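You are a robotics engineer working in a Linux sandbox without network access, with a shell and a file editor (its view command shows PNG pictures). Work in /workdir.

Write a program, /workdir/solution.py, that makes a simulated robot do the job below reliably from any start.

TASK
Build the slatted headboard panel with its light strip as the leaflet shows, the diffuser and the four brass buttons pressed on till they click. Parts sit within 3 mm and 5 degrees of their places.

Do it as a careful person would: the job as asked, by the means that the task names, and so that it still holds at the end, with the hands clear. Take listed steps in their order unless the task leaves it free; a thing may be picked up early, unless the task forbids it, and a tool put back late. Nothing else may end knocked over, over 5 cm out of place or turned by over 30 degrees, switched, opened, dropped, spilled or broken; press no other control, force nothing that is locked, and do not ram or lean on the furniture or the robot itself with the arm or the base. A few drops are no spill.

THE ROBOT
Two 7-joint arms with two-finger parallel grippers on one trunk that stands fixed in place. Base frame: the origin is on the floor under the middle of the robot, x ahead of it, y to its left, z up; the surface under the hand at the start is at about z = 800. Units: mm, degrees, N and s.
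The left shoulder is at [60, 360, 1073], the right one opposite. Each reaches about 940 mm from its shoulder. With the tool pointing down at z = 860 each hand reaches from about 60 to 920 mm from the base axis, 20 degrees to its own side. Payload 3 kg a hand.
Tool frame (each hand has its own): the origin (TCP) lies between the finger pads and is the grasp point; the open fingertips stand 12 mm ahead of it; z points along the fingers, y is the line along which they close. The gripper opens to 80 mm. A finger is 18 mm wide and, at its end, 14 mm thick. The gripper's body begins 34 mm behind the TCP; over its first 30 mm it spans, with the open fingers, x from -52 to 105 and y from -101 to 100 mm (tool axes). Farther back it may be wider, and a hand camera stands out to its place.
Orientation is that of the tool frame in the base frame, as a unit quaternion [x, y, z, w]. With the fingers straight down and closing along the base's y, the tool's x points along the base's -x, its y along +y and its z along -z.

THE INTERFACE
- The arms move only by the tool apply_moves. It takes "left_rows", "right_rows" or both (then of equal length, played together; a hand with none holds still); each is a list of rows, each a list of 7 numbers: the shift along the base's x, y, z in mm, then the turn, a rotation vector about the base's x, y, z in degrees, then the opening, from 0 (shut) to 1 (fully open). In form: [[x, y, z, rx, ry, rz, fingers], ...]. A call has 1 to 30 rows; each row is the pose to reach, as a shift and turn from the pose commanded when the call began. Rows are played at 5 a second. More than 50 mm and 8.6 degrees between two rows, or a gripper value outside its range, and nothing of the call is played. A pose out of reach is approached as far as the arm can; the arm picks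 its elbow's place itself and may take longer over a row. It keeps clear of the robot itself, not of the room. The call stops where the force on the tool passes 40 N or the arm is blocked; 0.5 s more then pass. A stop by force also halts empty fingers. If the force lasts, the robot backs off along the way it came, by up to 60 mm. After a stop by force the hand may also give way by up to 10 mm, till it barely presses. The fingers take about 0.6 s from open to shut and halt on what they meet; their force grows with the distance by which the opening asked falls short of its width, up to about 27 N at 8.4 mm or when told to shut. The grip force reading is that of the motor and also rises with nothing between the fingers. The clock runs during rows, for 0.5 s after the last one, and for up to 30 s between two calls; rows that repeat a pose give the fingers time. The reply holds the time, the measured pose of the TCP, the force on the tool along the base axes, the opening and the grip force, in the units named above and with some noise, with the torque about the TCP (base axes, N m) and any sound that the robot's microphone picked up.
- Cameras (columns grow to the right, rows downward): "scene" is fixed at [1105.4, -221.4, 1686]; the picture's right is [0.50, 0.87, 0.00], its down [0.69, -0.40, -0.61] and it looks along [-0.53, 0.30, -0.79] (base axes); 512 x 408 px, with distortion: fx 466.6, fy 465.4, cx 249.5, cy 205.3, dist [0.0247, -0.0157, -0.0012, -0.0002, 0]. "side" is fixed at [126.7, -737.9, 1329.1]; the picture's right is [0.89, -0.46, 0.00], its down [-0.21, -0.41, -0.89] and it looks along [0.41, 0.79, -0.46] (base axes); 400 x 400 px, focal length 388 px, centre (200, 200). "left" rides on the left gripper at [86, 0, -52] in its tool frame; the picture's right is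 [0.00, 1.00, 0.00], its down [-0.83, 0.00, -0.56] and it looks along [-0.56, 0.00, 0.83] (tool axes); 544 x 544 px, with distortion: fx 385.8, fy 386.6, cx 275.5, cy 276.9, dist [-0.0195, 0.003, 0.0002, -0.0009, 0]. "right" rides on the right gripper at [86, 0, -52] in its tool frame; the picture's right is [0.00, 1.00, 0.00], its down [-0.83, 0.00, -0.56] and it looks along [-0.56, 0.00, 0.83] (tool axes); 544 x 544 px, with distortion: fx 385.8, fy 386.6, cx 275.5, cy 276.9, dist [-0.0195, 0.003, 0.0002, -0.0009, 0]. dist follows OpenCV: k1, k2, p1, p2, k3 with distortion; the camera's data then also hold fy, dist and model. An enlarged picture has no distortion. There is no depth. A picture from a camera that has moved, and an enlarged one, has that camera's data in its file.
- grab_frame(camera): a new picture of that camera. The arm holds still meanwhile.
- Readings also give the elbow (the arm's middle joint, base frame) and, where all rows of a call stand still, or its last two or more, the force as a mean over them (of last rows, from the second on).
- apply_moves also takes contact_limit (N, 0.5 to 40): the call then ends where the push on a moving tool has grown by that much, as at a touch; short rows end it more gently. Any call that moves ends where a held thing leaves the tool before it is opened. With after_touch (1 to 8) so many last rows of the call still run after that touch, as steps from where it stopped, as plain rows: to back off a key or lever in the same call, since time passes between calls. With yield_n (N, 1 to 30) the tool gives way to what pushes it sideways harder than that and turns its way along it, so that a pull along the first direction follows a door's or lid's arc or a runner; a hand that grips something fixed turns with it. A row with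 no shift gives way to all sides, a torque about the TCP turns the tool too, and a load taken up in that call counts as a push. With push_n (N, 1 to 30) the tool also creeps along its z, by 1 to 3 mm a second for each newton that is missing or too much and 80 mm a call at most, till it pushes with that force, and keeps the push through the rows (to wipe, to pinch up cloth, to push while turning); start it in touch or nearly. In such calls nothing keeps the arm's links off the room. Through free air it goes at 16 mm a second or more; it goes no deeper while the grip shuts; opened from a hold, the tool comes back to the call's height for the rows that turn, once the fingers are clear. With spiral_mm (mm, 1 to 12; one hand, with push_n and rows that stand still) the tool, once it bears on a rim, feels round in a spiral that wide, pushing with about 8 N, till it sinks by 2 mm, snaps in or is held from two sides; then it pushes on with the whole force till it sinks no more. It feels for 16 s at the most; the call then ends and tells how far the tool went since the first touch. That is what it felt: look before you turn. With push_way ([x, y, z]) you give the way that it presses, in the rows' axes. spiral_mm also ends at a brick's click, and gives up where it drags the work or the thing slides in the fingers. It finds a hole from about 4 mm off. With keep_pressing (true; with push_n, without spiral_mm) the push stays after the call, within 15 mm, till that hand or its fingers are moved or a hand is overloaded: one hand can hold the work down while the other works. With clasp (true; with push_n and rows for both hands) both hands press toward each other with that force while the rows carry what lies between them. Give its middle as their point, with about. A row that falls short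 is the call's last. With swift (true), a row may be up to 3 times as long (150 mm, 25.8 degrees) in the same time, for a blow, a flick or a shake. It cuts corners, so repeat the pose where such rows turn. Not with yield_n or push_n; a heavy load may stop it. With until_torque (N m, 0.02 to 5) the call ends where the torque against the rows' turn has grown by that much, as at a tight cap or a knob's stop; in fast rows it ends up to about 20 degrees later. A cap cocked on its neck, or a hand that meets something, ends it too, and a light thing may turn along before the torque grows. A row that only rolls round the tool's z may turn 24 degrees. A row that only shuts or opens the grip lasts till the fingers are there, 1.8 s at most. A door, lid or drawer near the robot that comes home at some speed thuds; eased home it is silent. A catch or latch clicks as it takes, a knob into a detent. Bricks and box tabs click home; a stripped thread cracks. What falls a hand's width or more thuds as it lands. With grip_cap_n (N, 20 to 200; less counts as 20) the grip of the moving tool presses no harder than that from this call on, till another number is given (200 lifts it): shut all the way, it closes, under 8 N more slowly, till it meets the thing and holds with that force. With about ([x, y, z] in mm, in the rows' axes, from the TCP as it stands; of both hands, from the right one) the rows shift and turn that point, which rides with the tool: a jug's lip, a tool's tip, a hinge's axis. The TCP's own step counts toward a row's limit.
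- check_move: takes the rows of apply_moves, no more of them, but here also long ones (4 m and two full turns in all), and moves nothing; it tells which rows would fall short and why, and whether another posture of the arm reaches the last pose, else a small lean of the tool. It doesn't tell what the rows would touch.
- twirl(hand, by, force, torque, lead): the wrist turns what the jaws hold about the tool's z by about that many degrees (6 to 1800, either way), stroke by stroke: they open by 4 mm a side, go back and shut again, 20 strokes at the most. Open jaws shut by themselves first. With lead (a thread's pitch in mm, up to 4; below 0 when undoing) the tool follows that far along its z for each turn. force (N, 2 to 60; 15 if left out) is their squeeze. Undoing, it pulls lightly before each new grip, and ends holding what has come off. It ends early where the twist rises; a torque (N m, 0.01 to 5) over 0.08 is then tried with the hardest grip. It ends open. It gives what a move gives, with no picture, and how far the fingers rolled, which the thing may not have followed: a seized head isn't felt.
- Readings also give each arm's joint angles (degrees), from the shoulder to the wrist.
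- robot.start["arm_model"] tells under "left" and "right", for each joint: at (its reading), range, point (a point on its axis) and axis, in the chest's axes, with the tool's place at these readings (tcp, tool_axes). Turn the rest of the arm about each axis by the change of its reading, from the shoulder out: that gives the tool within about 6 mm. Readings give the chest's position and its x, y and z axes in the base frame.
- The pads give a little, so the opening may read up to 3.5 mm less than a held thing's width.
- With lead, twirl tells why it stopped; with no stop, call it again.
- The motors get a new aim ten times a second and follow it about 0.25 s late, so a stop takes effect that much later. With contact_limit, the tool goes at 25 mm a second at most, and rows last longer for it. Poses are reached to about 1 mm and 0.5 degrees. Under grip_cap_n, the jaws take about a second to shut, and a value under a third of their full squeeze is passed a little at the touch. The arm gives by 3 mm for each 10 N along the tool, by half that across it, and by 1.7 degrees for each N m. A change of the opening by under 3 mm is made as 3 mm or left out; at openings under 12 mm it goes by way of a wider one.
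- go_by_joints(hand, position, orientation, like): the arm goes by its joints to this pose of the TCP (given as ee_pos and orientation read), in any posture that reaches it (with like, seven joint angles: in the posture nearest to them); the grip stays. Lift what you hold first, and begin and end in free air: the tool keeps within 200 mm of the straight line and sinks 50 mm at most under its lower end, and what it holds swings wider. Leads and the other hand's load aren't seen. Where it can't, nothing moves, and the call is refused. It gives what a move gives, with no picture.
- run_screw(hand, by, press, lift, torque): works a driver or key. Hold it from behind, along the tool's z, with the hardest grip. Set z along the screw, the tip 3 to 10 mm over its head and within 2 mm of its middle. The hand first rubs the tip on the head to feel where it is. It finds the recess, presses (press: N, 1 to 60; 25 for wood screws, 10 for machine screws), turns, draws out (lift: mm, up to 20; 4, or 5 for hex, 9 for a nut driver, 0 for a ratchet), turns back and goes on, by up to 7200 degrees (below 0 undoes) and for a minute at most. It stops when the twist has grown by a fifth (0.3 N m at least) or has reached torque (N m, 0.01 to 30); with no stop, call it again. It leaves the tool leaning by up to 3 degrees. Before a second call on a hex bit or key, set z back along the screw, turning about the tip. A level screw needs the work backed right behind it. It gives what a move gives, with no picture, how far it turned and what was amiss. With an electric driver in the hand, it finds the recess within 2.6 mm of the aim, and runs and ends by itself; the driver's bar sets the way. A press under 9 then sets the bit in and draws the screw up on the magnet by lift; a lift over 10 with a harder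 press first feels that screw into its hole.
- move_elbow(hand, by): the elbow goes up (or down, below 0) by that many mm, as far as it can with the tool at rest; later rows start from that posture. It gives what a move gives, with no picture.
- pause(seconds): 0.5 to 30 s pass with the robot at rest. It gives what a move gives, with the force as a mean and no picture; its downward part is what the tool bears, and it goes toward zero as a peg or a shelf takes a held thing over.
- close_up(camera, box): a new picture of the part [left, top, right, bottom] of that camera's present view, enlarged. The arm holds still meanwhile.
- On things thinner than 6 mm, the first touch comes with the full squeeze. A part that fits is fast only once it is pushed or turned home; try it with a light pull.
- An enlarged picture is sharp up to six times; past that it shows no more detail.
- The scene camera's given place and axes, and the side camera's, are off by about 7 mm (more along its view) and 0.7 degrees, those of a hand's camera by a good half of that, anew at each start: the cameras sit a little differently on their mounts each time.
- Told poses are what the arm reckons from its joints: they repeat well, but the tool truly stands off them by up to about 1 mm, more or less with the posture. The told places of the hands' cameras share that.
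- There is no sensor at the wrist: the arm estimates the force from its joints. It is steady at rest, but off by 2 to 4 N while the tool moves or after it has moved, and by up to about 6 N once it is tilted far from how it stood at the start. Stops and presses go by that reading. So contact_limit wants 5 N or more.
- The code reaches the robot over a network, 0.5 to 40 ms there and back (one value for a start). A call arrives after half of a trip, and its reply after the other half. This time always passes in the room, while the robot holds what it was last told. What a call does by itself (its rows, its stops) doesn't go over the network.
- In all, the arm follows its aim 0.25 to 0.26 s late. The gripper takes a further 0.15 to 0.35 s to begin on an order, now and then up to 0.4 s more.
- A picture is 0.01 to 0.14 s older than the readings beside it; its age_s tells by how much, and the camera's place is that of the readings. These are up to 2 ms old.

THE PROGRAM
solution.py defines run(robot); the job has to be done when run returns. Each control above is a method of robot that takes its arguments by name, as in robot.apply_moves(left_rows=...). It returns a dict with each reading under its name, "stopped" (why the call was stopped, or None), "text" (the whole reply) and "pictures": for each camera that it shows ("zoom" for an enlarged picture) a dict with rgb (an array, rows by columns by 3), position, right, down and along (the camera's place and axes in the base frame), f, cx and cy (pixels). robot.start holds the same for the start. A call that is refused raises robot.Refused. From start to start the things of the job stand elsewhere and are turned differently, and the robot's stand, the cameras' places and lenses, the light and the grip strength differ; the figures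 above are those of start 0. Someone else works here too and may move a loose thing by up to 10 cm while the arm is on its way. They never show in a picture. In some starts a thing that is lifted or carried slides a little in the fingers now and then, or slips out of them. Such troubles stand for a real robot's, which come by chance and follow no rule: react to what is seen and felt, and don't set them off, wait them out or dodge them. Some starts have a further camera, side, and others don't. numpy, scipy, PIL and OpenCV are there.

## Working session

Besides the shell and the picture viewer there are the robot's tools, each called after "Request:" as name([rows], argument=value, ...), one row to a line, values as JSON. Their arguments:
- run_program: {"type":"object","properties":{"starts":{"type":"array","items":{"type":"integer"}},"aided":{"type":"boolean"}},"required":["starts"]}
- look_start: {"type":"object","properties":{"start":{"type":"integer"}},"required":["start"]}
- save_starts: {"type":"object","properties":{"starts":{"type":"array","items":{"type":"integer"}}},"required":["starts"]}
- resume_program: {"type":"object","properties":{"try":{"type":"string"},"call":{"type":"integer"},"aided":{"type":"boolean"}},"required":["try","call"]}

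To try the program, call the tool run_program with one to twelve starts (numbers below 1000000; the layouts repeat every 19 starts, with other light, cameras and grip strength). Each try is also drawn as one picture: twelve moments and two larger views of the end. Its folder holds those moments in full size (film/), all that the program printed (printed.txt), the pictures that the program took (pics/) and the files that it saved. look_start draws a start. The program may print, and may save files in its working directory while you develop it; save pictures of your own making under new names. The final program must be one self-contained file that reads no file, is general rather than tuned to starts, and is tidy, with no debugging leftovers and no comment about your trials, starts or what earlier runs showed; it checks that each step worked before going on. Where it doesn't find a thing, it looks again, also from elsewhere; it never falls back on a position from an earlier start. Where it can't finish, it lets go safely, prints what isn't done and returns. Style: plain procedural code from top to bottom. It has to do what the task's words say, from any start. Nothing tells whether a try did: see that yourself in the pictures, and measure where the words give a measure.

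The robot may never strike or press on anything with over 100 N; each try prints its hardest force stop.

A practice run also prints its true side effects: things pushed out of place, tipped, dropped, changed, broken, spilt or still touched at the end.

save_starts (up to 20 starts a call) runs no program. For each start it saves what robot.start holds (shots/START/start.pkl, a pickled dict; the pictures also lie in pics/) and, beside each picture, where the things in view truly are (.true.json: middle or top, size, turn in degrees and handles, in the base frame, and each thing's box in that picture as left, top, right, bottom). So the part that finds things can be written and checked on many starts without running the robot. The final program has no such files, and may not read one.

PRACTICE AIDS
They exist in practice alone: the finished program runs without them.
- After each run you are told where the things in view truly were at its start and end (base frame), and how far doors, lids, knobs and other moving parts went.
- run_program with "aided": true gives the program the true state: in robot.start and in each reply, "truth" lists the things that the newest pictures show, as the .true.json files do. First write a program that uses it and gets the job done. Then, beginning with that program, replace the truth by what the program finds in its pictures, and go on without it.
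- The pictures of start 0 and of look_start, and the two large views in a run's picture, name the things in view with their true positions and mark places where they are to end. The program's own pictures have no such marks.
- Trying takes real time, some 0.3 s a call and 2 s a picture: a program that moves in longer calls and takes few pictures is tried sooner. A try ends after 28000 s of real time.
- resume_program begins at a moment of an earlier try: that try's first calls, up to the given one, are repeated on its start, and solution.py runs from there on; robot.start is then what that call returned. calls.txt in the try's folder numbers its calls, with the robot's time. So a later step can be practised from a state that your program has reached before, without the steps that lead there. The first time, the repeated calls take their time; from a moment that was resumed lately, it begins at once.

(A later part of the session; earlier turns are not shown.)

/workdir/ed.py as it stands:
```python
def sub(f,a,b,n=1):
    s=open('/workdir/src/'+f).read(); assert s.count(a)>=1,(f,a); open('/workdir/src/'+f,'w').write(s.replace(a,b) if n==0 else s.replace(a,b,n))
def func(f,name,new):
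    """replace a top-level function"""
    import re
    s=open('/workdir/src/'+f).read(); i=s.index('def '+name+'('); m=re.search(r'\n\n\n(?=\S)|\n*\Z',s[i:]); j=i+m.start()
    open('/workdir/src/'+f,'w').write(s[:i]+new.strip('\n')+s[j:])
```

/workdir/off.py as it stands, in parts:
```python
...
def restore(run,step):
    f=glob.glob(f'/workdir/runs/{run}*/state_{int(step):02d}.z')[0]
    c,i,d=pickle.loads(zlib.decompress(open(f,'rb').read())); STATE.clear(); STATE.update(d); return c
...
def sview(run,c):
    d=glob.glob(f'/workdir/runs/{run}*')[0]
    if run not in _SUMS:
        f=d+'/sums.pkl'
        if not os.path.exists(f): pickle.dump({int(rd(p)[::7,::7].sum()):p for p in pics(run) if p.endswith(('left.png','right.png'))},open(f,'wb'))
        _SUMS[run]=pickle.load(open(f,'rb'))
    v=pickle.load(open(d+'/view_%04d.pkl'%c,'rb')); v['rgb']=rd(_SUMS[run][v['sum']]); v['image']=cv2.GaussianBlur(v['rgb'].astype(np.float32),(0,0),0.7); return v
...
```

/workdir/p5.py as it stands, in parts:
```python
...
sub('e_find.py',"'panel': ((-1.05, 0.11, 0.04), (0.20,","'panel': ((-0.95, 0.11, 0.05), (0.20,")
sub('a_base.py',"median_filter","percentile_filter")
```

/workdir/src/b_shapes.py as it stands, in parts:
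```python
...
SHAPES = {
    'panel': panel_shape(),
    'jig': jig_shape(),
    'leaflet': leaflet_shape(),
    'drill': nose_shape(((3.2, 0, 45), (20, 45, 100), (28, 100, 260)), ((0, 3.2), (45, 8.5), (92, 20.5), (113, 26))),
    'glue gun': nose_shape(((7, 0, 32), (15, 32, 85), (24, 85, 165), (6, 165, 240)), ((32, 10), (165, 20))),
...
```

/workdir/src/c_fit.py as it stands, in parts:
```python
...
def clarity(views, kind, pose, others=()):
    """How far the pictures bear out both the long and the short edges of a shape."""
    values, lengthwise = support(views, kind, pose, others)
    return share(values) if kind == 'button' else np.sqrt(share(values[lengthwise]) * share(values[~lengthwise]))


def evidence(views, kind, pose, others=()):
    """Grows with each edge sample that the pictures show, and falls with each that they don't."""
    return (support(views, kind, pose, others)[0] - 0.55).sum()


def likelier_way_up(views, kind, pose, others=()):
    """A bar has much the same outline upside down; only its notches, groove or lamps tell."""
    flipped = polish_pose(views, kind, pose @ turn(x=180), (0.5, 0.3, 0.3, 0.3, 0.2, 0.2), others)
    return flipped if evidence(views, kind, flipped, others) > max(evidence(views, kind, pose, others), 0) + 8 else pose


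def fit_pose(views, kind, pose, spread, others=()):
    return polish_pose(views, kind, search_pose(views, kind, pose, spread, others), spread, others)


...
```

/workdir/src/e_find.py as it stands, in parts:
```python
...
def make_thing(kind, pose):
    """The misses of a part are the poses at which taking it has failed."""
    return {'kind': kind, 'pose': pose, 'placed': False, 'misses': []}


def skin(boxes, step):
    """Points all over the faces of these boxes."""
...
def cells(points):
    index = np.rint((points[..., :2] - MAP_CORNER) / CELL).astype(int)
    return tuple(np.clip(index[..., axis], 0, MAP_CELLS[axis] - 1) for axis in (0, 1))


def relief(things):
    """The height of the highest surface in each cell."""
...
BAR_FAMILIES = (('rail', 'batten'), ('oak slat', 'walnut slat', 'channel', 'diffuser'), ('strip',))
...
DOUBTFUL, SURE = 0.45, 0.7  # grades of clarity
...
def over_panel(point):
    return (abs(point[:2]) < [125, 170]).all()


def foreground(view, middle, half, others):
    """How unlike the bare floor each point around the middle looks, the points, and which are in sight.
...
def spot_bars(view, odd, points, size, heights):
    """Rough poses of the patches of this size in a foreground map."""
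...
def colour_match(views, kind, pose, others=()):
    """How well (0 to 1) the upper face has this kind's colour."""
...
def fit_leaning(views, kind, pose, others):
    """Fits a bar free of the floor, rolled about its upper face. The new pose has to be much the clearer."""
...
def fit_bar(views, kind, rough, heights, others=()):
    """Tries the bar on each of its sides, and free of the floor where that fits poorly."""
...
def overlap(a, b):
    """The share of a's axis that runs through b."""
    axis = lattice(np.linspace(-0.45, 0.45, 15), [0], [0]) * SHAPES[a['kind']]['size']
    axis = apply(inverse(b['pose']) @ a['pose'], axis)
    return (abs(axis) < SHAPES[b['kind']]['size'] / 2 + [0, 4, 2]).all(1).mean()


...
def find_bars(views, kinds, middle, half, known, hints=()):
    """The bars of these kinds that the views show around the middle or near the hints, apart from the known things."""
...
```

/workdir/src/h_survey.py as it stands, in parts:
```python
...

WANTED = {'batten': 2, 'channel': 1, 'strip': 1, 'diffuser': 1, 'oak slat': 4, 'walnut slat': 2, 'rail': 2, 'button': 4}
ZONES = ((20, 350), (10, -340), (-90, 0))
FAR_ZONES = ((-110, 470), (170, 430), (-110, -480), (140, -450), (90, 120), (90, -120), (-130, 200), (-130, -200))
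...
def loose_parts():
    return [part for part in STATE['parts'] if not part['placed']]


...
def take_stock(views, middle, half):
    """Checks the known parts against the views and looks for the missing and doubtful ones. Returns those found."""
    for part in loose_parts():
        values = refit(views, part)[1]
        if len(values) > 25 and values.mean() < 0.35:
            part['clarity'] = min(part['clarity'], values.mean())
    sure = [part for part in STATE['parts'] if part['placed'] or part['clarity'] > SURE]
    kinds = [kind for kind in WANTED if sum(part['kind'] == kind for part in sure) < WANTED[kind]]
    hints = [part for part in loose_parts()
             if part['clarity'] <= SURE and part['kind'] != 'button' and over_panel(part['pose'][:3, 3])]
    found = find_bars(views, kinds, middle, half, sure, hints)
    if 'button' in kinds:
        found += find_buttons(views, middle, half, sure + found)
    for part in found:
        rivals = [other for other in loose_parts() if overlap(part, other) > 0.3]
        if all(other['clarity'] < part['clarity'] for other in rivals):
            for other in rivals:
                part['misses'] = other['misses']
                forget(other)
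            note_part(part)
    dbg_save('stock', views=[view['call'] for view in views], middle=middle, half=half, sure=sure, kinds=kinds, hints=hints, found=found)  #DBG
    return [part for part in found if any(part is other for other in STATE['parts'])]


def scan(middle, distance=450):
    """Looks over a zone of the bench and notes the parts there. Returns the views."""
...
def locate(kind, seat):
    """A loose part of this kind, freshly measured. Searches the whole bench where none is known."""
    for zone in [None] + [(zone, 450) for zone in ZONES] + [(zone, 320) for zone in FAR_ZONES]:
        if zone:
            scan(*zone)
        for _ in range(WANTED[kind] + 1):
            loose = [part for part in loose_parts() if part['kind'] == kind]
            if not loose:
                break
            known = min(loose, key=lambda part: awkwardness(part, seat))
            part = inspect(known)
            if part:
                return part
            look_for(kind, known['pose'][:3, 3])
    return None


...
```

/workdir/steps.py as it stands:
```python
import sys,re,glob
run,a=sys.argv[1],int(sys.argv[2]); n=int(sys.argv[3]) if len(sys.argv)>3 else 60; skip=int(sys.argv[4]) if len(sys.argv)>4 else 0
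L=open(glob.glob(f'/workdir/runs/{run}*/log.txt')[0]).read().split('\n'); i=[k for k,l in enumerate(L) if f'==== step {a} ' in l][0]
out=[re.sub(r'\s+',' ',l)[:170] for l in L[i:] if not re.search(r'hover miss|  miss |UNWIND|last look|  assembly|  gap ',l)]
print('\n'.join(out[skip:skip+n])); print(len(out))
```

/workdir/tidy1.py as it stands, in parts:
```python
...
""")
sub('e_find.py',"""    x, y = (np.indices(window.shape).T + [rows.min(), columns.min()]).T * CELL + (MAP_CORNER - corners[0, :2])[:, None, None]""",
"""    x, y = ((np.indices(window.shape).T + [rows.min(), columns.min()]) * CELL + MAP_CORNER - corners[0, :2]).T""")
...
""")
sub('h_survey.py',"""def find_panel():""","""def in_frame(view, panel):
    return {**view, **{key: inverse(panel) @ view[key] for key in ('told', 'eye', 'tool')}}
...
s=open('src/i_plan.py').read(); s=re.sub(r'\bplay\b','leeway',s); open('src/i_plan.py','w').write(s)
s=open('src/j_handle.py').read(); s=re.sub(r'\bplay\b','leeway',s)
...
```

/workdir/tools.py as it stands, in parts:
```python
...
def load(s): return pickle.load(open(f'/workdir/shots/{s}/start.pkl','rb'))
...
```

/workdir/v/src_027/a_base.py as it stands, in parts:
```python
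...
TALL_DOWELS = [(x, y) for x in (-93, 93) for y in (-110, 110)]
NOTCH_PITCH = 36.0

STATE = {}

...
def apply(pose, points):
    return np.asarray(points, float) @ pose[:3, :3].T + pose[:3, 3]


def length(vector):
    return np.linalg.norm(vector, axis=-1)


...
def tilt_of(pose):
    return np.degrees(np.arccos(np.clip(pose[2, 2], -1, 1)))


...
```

View /workdir/runs/028_start140/film.png

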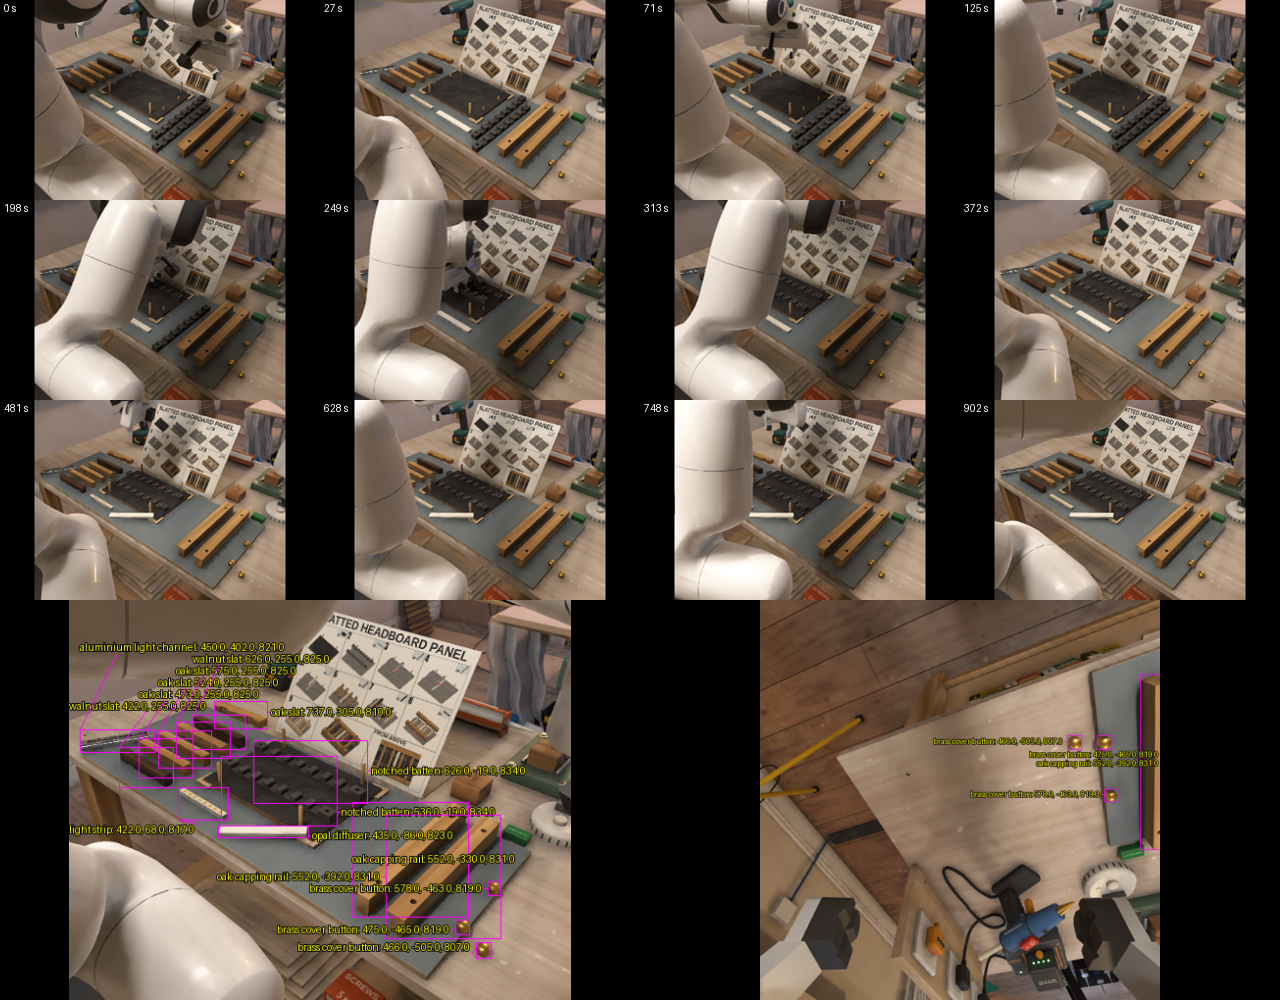

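```bash
cd /workdir && head -20 runs/028_start140/log.txt | cut -c1-400; cat off.py sv2.py t33.py; ls runs/028_start140 | grep -E "view|stock" | tr '\n' ' '; python steps.py 028_start139 2 30
```

```text
[6] leaflet [149.31  -6.55 -24.  ] -0.96 0.84
[16] calibrated left 5 [ 0.59  0.87 -4.17 -0.25  0.12  0.38  1.59  0.65 -0.17  0.    0.   -0.05] 0.22
[20] drill [186.37 380.3  183.61] 179.74 0.68
[24] scan 8 oak(-55,275,2|0.91) oak(-107,274,1|0.90) str(-158,87,-6|0.87) wal(45,275,2|0.81) oak(157,325,-13|0.79) wal(-158,274,1|0.83) dif(-130,421,3|0.82) oak(-5,274,1|0.74)
[35] calibrated right 5 [-1.1  -2.21 -1.26 -0.17 -0.3  -0.13  2.79  1.21  1.57  0.01 -0.01  0.01] 0.15
[39] glue gun [ 109.72 -558.04  100.09] -58.26 0.59
[43] scan 16 rai(-28,-371,7|0.95) rai(-28,-310,7|0.89) bat(-28,-200,-2|0.87) bat(-67,-242,-1|0.83) but(-104,-445,-7|0.82) but(-113,-485,-18|0.78) but(-2,-441,-3|0.74) but(159,-283,-13|0.77)
[47] scan 17 cha(140,156,15|0.46)
[47] leaflet [152.48  -3.58 -24.  ] -1.62 0.87
[47] ==== step 0 batten cpu 86
[51] inspect batten [ -28.4 -200.2   -1.3] yaw 0.1 tilt 0.4 clarity 0.77
[53] pick batten right cost 14.8 leeway 4 hold [-18.  -0.   9.] pitch 0.0 fix [ 0.1  -0.46 -0.44] 0.27 support 0.72 433
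[56]   miss [-0.07  0.05  0.08]
[57]   gap 21.4 False
[61]   hold change [ 0.8  -0.21  0.21] [-0.35 -0.02  0.42] merit 0.77 1.2
[61]   assembly [-0.32 -0.26  0.04] -0.0 0.86
[66]   hover miss [-0.2  -0.44]
[67]   lowered [0.52 0.56 0.59] [-1.9, -1.0, 4.3] False
[73]   assembly [-0.28 -0.4  -0.26] -0.1 0.87
[73]   seated batten [0.62 0.6  0.78] [ 0.03 -0.19  0.06] 0.73 1.26
import glob,time
import tools
from tools import *
for f in sorted(glob.glob('/workdir/src/[a-z]_*.py')): exec(compile(open(f).read(),f,'exec'))
np.set_printoptions(precision=2,suppress=True,linewidth=200)
CAMT=shift(86,0,-52); CAMT[:3,:3]=np.array([[0,1,0],[-0.8268,0,-0.5625],[-0.5625,0,0.8268]]).T
def mk(h,p,g):
    v=make_view(h,p,None,g); v['tool']=v['told']@inverse(CAMT); v['rgb']=p['rgb']; return v
def draw(v,things,scale=1.0,others=()):
    im=cv2.resize(v['rgb'],None,fx=scale,fy=scale,interpolation=cv2.INTER_CUBIC)
    for t in things:
        E=visible_edges(v,t['kind'],t['pose'],others)
        for a in project(v,apply(t['pose'],E[:,:3])): cv2.circle(im,(int((a[0]+.5)*scale),int((a[1]+.5)*scale)),0 if scale<1.4 else 1,(0,255,0),-1)
    return im
KIND={'notched batten':'batten','oak capping rail':'rail','walnut slat':'walnut slat','oak slat':'oak slat','aluminium light channel':'channel','light strip':'strip','opal diffuser':'diffuser','brass cover button':'button'}
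import os
CAL=pickle.load(open('/workdir/v/cal.pkl','rb')) if os.path.exists('/workdir/v/cal.pkl') else None
def setup(l):
    S=tools.survey(l); STATE['mount'],P=CAL[l]; STATE['frame']={h:inverse(P[h]) for h in HANDS}
    STATE['tint']={h:board_colour(views(S,'cal',h)) for h in HANDS}; STATE['parts']=[]; STATE['fixed']=[make_thing(k,np.eye(4)) for k in('panel','jig')]
    return S
def views(S,tag,h=None): return [mk(hh,p,g) for t,hh,p,g in S['log'] if t==tag and h in(None,hh)]
def compare(S,th):
    c=[(length(np.array(t['centre'])-S['C']-th['pose'][:3,3]),i) for i,t in enumerate(S['T']) if KIND[t['name']]==th['kind']]
    d,i=min(c); t=S['T'][i]
    return i,d,th['pose'][:3,3]-(np.array(t['centre'])-S['C']),tilt_of(th['pose']),t['tilt']
import zlib
def dbg(*a): print(*a)
def dbg_part(*a): pass
def dbg_parts(*a): pass
def dbg_save(*a,**k): pass
def dbg_check(*a): pass
def dbg_hover(*a): pass
def restore(run,step):
    f=glob.glob(f'/workdir/runs/{run}*/state_{int(step):02d}.z')[0]
    c,i,d=pickle.loads(zlib.decompress(open(f,'rb').read())); STATE.clear(); STATE.update(d); return c
def rview(run,n,gap=80):
    f=glob.glob(f'/workdir/runs/{run}*/pics/{n:03d}_*.png')[0]
    return mk(f[:-4].split('_')[-1],pic(f),gap)
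def rnums(run): return [int(f.split('/')[-1].split('_')[0]) for f in pics(run)]
def callpics(run):
    d=glob.glob(f'/workdir/runs/{run}*')[0]
    calls=[l.split() for l in open(d+'/calls.txt') if 'grab_frame' in l]
    return {int(c[0]):f for c,f in zip(calls,pics(run))}
def cview(run,call,gap=80):
    f=callpics(run)[call]; v=mk(f[:-4].split('_')[-1],pic(f),gap); v['call']=call; return v
def ray(v,px):
    d=np.array([*((np.array(px)-v['centre'])/v['focal']),1]); return v['eye'][:3,3],v['eye'][:3,:3]@d
_SUMS={}
def sview(run,c):
    d=glob.glob(f'/workdir/runs/{run}*')[0]
    if run not in _SUMS:
        f=d+'/sums.pkl'
        if not os.path.exists(f): pickle.dump({int(rd(p)[::7,::7].sum()):p for p in pics(run) if p.endswith(('left.png','right.png'))},open(f,'wb'))
        _SUMS[run]=pickle.load(open(f,'rb'))
    v=pickle.load(open(d+'/view_%04d.pkl'%c,'rb')); v['rgb']=rd(_SUMS[run][v['sum']]); v['image']=cv2.GaussianBlur(v['rgb'].astype(np.float32),(0,0),0.7); return v
def vnums(run): return sorted(int(f[-8:-4]) for f in glob.glob(f'/workdir/runs/{run}*/view_*.pkl'))
from off import *
import sys
ims=[]
for a in sys.argv[1:]:
    r,c=a.split(':'); run=[os.path.basename(d) for d in glob.glob('runs/'+r+'*')][0]; N=vnums(run)
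    n=min(N,key=lambda k:abs(k-int(c))); im=sview(run,n)['rgb'].copy(); cv2.putText(im,r[-3:]+':'+str(n),(5,20),0,.7,(255,255,0),2); ims.append(im)
sheet(ims,3 if len(ims)>4 or len(ims)==3 else 2,'v/a.png')
from off import *
import sys
run=sys.argv[1]; lo,hi=int(sys.argv[2]),int(sys.argv[3]); true=eval(sys.argv[4])
restore(run,99)
for f in sorted(glob.glob(f'runs/{run}/stock_*.pkl')):
    if not lo<=int(f[-8:-4])<=hi: continue
    S=pickle.load(open(f,'rb')); vs=[sview(run,c) for c in S['views']]; STATE['parts']=S['parts']; t=time.time()
    new=find_bars(vs,S['kinds'],S['middle'],S['half'],S['sure'],S['hints']); t=time.time()-t
    others=[*STATE['screens'],*S['sure']]; k=S['kinds'][0]
    roll=lambda p: np.degrees(np.arctan2(p[2,1],p[2,2]))*np.sign(p[0,0])
    p=fit_pose(vs,k,true,(2,2,2,4,1,1),others); r=rated_bar(vs,k,p,others)
    print(f[-8:-4],'%.1fs'%t,len(S['hints']),'TRUE',p[:3,3].round(1),round(roll(p)),'cl %.2f col %.2f'%(r['clarity'],r['colour']),'|',' '.join('(%d,%d,%d r%d|%.2f %.2f)'%(*g['pose'][:3,3],roll(g['pose']),g['clarity'],g['colour']) for g in STATE['dbg'] if abs(g['pose'][1,3]-p[1,3])<25))
stock_0024.pkl stock_0043.pkl stock_0047.pkl stock_0051.pkl stock_0077.pkl stock_0103.pkl stock_0107.pkl stock_0111.pkl stock_0115.pkl stock_0119.pkl stock_0123.pkl stock_0127.pkl stock_0131.pkl stock_0135.pkl stock_0140.pkl stock_0144.pkl stock_0148.pkl stock_0152.pkl stock_0156.pkl stock_0160.pkl stock_0164.pkl stock_0179.pkl stock_0183.pkl stock_0187.pkl stock_0192.pkl stock_0196.pkl stock_0202.pkl stock_0207.pkl stock_0211.pkl stock_0215.pkl stock_0219.pkl stock_0223.pkl stock_0227.pkl stock_0232.pkl stock_0236.pkl stock_0241.pkl stock_0246.pkl stock_0250.pkl stock_0254.pkl stock_0258.pkl stock_0262.pkl stock_0266.pkl stock_0270.pkl stock_0274.pkl stock_0279.pkl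 stock_0285.pkl stock_0289.pkl stock_0293.pkl stock_0297.pkl stock_0301.pkl view_0006.pkl view_0008.pkl view_0010.pkl view_0012.pkl view_0014.pkl view_0016.pkl view_0018.pkl view_0020.pkl view_0022.pkl view_0024.pkl view_0027.pkl view_0029.pkl view_0031.pkl view_0033.pkl view_0035.pkl view_0037.pkl view_0039.pkl view_0041.pkl view_0043.pkl view_0045.pkl view_0047.pkl view_0049.pkl view_0051.pkl view_0053.pkl view_0061.pkl view_0071.pkl view_0073.pkl view_0075.pkl view_0077.pkl view_0079.pkl view_0087.pkl view_0097.pkl view_0099.pkl view_0101.pkl view_0103.pkl view_0105.pkl view_0107.pkl view_0109.pkl view_0111.pkl view_0113.pkl view_0115.pkl view_0117.pkl view_0119.pkl view_0121.pkl view_0123.pkl view_0125.pkl view_0127.pkl view_0129.pkl view_0131.pkl view_0133.pkl view_0135.pkl view_0138.pkl view_0140.pkl view_0142.pkl view_0144.pkl view_0146.pkl view_0148.pkl view_0150.pkl view_0152.pkl view_0154.pkl view_0156.pkl view_0158.pkl view_0160.pkl view_0162.pkl view_0164.pkl view_0166.pkl view_0177.pkl view_0179.pkl view_0181.pkl view_0183.pkl view_0185.pkl view_0187.pkl view_0190.pkl view_0192.pkl view_0194.pkl view_0196.pkl view_0200.pkl view_0202.pkl view_0205.pkl view_0207.pkl view_0209.pkl view_0211.pkl view_0213.pkl view_0215.pkl view_0217.pkl view_0219.pkl view_0221.pkl view_0223.pkl view_0225.pkl view_0227.pkl view_0230.pkl view_0232.pkl view_0234.pkl view_0236.pkl view_0239.pkl view_0241.pkl view_0244.pkl view_0246.pkl view_0248.pkl view_0250.pkl view_0252.pkl view_0254.pkl view_0256.pkl view_0258.pkl view_0260.pkl view_0262.pkl view_0264.pkl view_0266.pkl view_0268.pkl view_0270.pkl view_0272.pkl view_0274.pkl view_0277.pkl view_0279.pkl view_0283.pkl view_0285.pkl view_0287.pkl view_0289.pkl view_0291.pkl view_0293.pkl view_0295.pkl view_0297.pkl view_0299.pkl view_0301.pkl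 view_0303.pkl view_0305.pkl [95] ==== step 2 channel cpu 88
[99] GONE channel [-61.79 459.52 -2.95]
[103] scan 15 cha(-61,459,-5|0.77)
[107] GONE channel [-61.97 459.76 -5.21]
[111] scan 15 cha(-62,459,-4|0.75)
[115] scan 15 
[119] GONE channel [-62.07 459.67 -4.6 ]
[123] scan 15 cha(-62,459,-5|0.75)
[127] inspect channel [-62. 459.1 -5.2] yaw 20.1 tilt 14.5 clarity 0.75
[129] pick channel left cost 1.09 leeway 16 hold [-8. -0. 9.] pitch 0.0 fix [-0.29 0.21 0.61] 0.17 support 0.76 184
[137] hold change [0.51 0.22 0.51] [-0.73 -0.06 -0.05] merit 0.81 1.2
[141] lowered [ 0.41 -0.32 0.97] [-1.8, 0.4, 6.9] False
[147] seated channel [ 0.38 -0.01 -0.45] [-0.68 -0.24 0.3 ] 0.76 1.11
[147] ==== step 3 strip cpu 126
[151] inspect strip [-158.6 87.6 -5.5] yaw 89.9 tilt 1.0 clarity 0.96
[153] pick strip left cost 7.15 leeway 16 hold [-2.02 0. 14.3 ] pitch 12.0 fix [-0.3 -0.3 0.35] 0.66 support 0.95 146
[161] hold change [-0.21 -0.09 0.56] [ 0.05 -0.18 0. ] merit 0.89 1.2
[167] lowered [ 0.24 -0.34 1.38] [-0.8, 0.4, 7.8] False
[173] seated strip [ 0.24 -0.42 -0.21] [-1.46 -0.1 -0.27] 0.91 0.94
[173] ==== step 4 diffuser cpu 130
[177] inspect diffuser [-157.7 -88.4 -7.5] yaw 90.0 tilt 0.5 clarity 0.90
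[179] pick diffuser left cost 7.21 leeway 16 hold [-18. 0. 9.5] pitch 0.0 fix [-0.33 0.27 0.88] 0.16 support 0.97 79
[187] hold change [ 0.02 -0.04 -0.42] [ 0.01 -0.13 -0.32] merit 0.91 1.2
[191] lowered [0.63 0.01 0.51] [0.9, 0.7, 0.6] True
[197] SOUND ['heard: snap']
[197] press 16 -0.44 [-0.3, 0.2, 2.5]
[198] ==== step 5 oak slat cpu 133
[202] inspect oak slat [ -6.1 274.8 2. ] yaw 89.9 tilt 1.4 clarity 0.79
[204] pick oak slat left cost 1.46 leeway 16 hold [-8. 0. 13.5] pitch 0.0 fix [-0.57 -0.48 0.03] 0.2 support 0.94 76
[212] hold change [ 0.4 0.01 -0.43] [ 0.66 -0.39 0.07] merit 0.8 9
110
```

```bash
cd /workdir && python sv2.py 028_start140:22 028_start140:24 028_start140:221 028_start139:97 028_start139:99 028_start139:125
```

```text
(no output)
```

View /workdir/v/a.png

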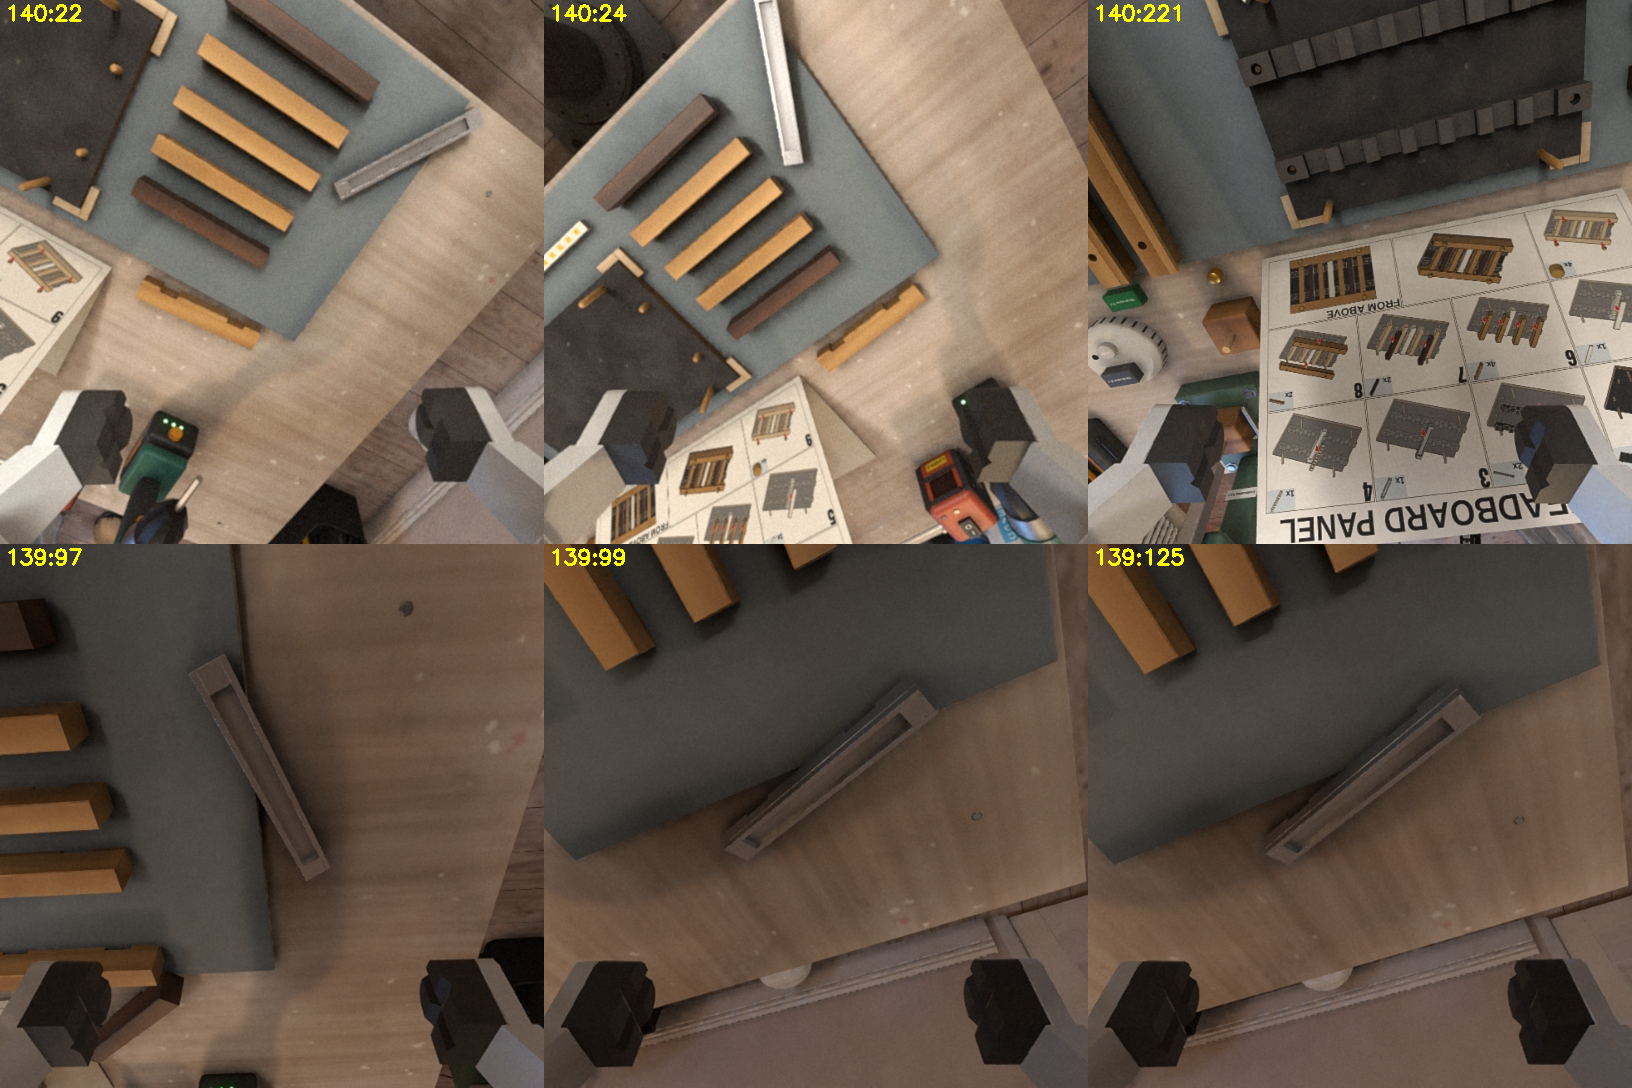

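```bash
cd /workdir && export OMP_NUM_THREADS=1 && cat > t40.py <<'E'
from off import *
import sys
run=sys.argv[1]; restore(run,99)
for c in sys.argv[3:]:
    S=pickle.load(open(f'runs/{run}/stock_{int(c):04d}.pkl','rb')); vs=[sview(run,c) for c in S['views']]; STATE['parts']=S['parts']; t=time.time()
    new=find_bars(vs,S['kinds'],S['middle'],S['half'],S['sure'],S['hints']); t=time.time()-t
    print(c,S['kinds'],'%.1fs'%t)
    for g in STATE['dbg']:
        if length(g['pose'][:2,3]-eval(sys.argv[2]))<40: print('  ',g['kind'],g['pose'][:3,3],'tilt %.0f cl %.2f col %.2f ev %.1f'%(tilt_of(g['pose']),g['clarity'],g['colour'],evidence(vs,g['kind'],g['pose'])),any(g is n for n in new))
E
python t40.py 028_start140 "(-130,421)" 24; python t40.py 028_start139 "(-62,459)" 24 99 103 107; grep -h "scan" runs/02[08]*/log.txt runs/019*/log.txt runs/021*/log.txt | grep -E "^\[(2[0-9]|4[0-9])\]" | grep -oE "(cha|dif)\([^)]*\)" | sort | awk '{printf "%s ", $0}'
```

```text
24 ['batten', 'channel', 'strip', 'diffuser', 'oak slat', 'walnut slat', 'rail', 'button'] 24.3s
   channel [-130.59  421.48   -1.29] tilt 1 cl 0.79 col 0.81 ev 100.0 False
   diffuser [-130.4   421.63    3.97] tilt 180 cl 0.82 col 0.73 ev 85.2 True
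cha(-107,400,-2|0.72) cha(-108,399,-2|0.71) cha(-130,421,-2|0.81) cha(-131,421,-2|0.82) cha(-23,455,-1|0.80) cha(-26,449,-2|0.82) cha(-28,470,-14|0.84) cha(-29,470,-15|0.76) cha(-56,427,-2|0.75) cha(-60,459,-4|0.75) cha(-61,459,-2|0.72) cha(-61,459,-3|0.76) cha(-78,478,-13|0.71) cha(-78,479,-14|0.71) cha(-90,449,-2|0.75) cha(-90,449,-2|0.79) cha(-97,460,-2|0.84) cha(140,156,15|0.46) cha(16,459,-3|0.72) cha(17,459,-5|0.74) cha(20,447,-1|0.76) cha(21,447,-2|0.68) cha(27,455,-2|0.81) cha(28,456,-3|0.80) cha(33,461,-4|0.67) cha(34,425,-2|0.74) cha(36,425,-2|0.74) cha(41,453,-3|0.64) cha(41,453,-5|0.57) cha(60,423,-1|0.73) cha(61,424,-3|0.67) cha(83,420,-2|0.73) cha(83,420,-2|0.78) cha(84,421,-3|0.73) cha(9,390,-1|0.84) cha(9,390,-2|0.79) dif(-130,421,3|0.82) dif(-157,-130,-7|0.63) dif(-157,-87,-6|0.97) dif(-157,-87,-6|0.97) dif(-157,-87,-7|0.89) dif(-157,-87,-7|0.91) dif(-157,-87,-7|0.92) dif(-157,-87,-7|0.96) dif(-157,-87,-7|0.97) dif(-157,-88,-6|0.90) dif(-157,-88,-7|0.96) dif(-158,-128,-7|0.64) dif(-158,-86,-7|0.96) dif(-158,-87,-6|0.88) dif(-158,-87,-6|0.90) dif(-158,-87,-6|0.96) dif(-158,-87,-6|0.96) dif(-158,-87,-6|0.96) dif(-158,-87,-6|0.97) dif(-158,-87,-7|0.90) dif(-158,-87,-7|0.90) dif(-158,-87,-7|0.91) dif(-158,-87,-7|0.91) dif(-158,-87,-7|0.92) dif(-158,-87,-7|0.92) dif(-158,-87,-7|0.96) dif(-158,-87,-7|0.96) dif(-158,-87,-7|0.97) dif(-158,-88,-6|0.97) dif(-158,-88,-7|0.90) dif(-158,-88,-7|0.91) dif(-158,-88,-8|0.96) dif(-159,-87,-7|0.90) dif(-159,-87,-7|0.91) dif(-159,-87,-7|0.91) dif(-159,-87,-7|0.91) dif(-159,-87,-7|0.92) dif(-159,-88,-7|0.92) Traceback (most recent call last):
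  File "/workdir/t40.py", line 5, in <module>
    S=pickle.load(open(f'runs/{run}/stock_{int(c):04d}.pkl','rb')); vs=[sview(run,c) for c in S['views']]; STATE['parts']=S['parts']; t=time.time()
                  ~~~~^^^^^^^^^^^^^^^^^^^^^^^^^^^^^^^^^^^^^^^^^^^
FileNotFoundError: [Errno 2] No such file or directory: 'runs/028_start139/stock_0024.pkl'
```

```bash
cd /workdir && export OMP_NUM_THREADS=1 && cp -r src v/src_028 && cat > e1.py <<'E'
from ed import *
func('e_find.py','rated_bar','''
def rated_bar(views, kind, pose, heights, others):
    """A bar counts for less where its colour is off, or where nothing known bears it."""
    pose = likelier_way_up(views, kind, pose, others)
    colour, surface = colour_match(views, kind, pose, others), apply(pose, skin(SHAPES[kind]['boxes'], 4))
    afloat = (surface[:, 2] - heights[cells(surface)]).min() > 5
    merit = clarity(views, kind, pose, others) * min(colour + 0.3, 1) * (0.8 if afloat else 1)
    return {**make_thing(kind, pose), 'colour': colour, 'clarity': merit}


def rough_bars(view, kinds, middle, half, heights, others):
    """The patches that may be bars of these kinds, or of others like them that have yet to be placed."""
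    odd, points, _ = foreground(view, middle, half, others)
    placed, roughs = [other['kind'] for other in others if other['placed']], []
    for family in BAR_FAMILIES:
        wanted = [kind for kind in family if kind in kinds]
        for pose in spot_bars(view, odd, points, SHAPES[wanted[-1]]['size'], heights) if wanted else ():
            roughs += [make_thing(kind, pose) for kind in family
                       if placed.count(kind) < WANTED[kind] and colour_match([view], kind, pose) > 0.4]
    return roughs
''')
func('e_find.py','find_bars','''
def find_bars(views, kinds, middle, half, known, hints):
    """The bars that the views show around the middle or near the hints, apart from the known things."""
    heights, others, guesses, found = relief([*STATE['fixed'], *known]), [*STATE['screens'], *known], [], []
    for hint in hints:
        if over_panel(hint['pose'][:3, 3]):
            pose = fit_pose(views, hint['kind'], hint['pose'], (5, 2, 2, 2, 1, 1), others)
            pose = fit_leaning(views, hint['kind'], pose, others)
            guesses.append(rated_bar(views, hint['kind'], pose, heights, others))
    for rough in [rough for view in views for rough in rough_bars(view, kinds, middle, half, heights, others)] + hints:
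        if not any(guess['clarity'] > 0.8 and overlap(rough, guess) > 0.6 for guess in guesses):
            pose = fit_bar(views, rough['kind'], rough['pose'], heights, others)
            guesses.append(rated_bar(views, rough['kind'], pose, heights, others))
    STATE['dbg'] = guesses  #DBG
    for guess in sorted(guesses, key=lambda guess: -guess['clarity'] - 0.2 * guess['colour']):
        is_new = all(overlap(guess, other) <= 0.3 for other in [*found, *known])
        if is_new and guess['clarity'] > DOUBTFUL and guess['colour'] > 0.5:
            found.append(guess)
    return found
''')
sub('h_survey.py',"""WANTED = {'batten': 2, 'channel': 1, 'strip': 1, 'diffuser': 1, 'oak slat': 4, 'walnut slat': 2, 'rail': 2, 'button': 4}
""","")
sub('a_base.py',"""NOTCH_PITCH = 36.0
""","""NOTCH_PITCH = 36.0
WANTED = {'batten': 2, 'channel': 1, 'strip': 1, 'diffuser': 1, 'oak slat': 4, 'walnut slat': 2, 'rail': 2, 'button': 4}
""")
sub('h_survey.py',"""    hints = [part for part in loose_parts()
             if part['clarity'] <= SURE and part['kind'] != 'button' and over_panel(part['pose'][:3, 3])]""",
"""    hints = [part for part in loose_parts() if part['clarity'] <= SURE and part['kind'] != 'button']""")
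sub('h_survey.py',"""        if zone:
            scan(*zone)
""","""        if zone:
            for other in loose_parts():  # it may have been taken for one of these
                if any({kind, other['kind']} <= set(family) for family in BAR_FAMILIES):
                    other['clarity'] = min(other['clarity'], SURE)
            scan(*zone)
""")
E
python e1.py && cat > t41.py <<'E'
# replay stock takes, compare with what was found then
from off import *
import sys
for run in sorted(os.path.basename(d) for a in sys.argv[1:] for d in glob.glob('runs/'+a+'*')):
    restore(run,99); T=0;n=0
    for f in sorted(glob.glob(f'runs/{run}/stock_*.pkl'))[:30]:
        S=pickle.load(open(f,'rb'))
        if S['kinds'] in([],['button']): continue
        vs=[sview(run,c) for c in S['views']]; STATE['parts']=S['parts']; t=time.time()
        old=[g for g in S['found'] if g['kind']!='button']
        hints=[p for p in S['parts'] if not p['placed'] and p['clarity']<=SURE and p['kind']!='button' and not any(p is q for q in S['sure']+S['found'])]
        new=find_bars(vs,S['kinds'],S['middle'],S['half'],S['sure'],hints); T+=time.time()-t; n+=1
        d=lambda g:'%s(%d,%d,%d t%d|%.2f)'%(g['kind'][:3],*g['pose'][:3,3],tilt_of(g['pose']),g['clarity'])
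        same=lambda a,b:a['kind']==b['kind'] and length(a['pose'][:3,3]-b['pose'][:3,3])<1.5 and abs(tilt_of(a['pose'])-tilt_of(b['pose']))<4 and abs(a['clarity']-b['clarity'])<.06
        A=[d(a) for a in old if not any(same(a,b) for b in new)]; B=[d(b) for b in new if not any(same(a,b) for a in old)]
        if A or B: print(run[-3:],f[-8:-4],'OLD',*A,'NEW',*B,flush=True)
    print(run,n,'%.0fs'%T,flush=True)
E
(timeout 3000 python t41.py 028_start140 028_start13[345678] > v/o1.txt 2>&1 &) ; (timeout 3000 python t41.py 028_start139 028_start14[1234] > v/o2.txt 2>&1 &); sleep 570; cat v/o1.txt v/o2.txt
```

```text
133 0042 OLD str(257,-225,-22 t87|0.60) NEW str(259,-230,-18 t89|0.48) wal(-226,-421,-11 t14|0.45)
133 0046 OLD str(144,172,-2 t93|0.50) NEW str(144,173,-2 t88|0.52)
028_start133 17 158s
134 0023 OLD NEW str(299,242,-18 t89|0.58)
134 0046 OLD NEW wal(-230,252,-10 t0|0.51) wal(-230,-143,-10 t0|0.53)
134 0154 OLD NEW wal(-222,-37,-12 t1|0.50)
028_start134 16 171s
135 0042 OLD NEW str(251,-206,-16 t104|0.58)
135 0148 OLD NEW wal(-222,-38,-11 t0|0.46)
028_start135 16 183s
139 0047 OLD str(149,-140,-5 t159|0.46) NEW
139 0099 OLD NEW cha(-61,458,-4 t16|0.78)
139 0107 OLD NEW cha(-62,459,-4 t14|0.75)
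139 0119 OLD NEW cha(-62,459,-4 t14|0.76)
139 0177 OLD NEW wal(-225,-83,-10 t0|0.46)
028_start139 23 194s
141 0024 OLD str(124,104,4 t63|0.80) str(106,103,6 t90|0.60) NEW
141 0044 OLD NEW wal(-223,-344,-10 t0|0.49)
141 0053 OLD NEW str(139,114,-9 t61|0.58)
141 0081 OLD str(152,-408,14 t143|0.70) NEW str(152,-408,14 t143|0.56)
141 0144 OLD str(-216,141,-19 t105|0.47) NEW wal(-221,117,-10 t1|0.51)
141 0189 OLD NEW wal(-223,-26,-14 t89|0.51)
141 0228 OLD NEW oak(-120,482,-14 t89|0.82)
141 0333 OLD NEW wal(-229,-55,-10 t0|0.47)
028_start141 28 257s
142 0042 OLD str(114,88,39 t91|0.47) NEW str(115,90,37 t23|0.50)
```

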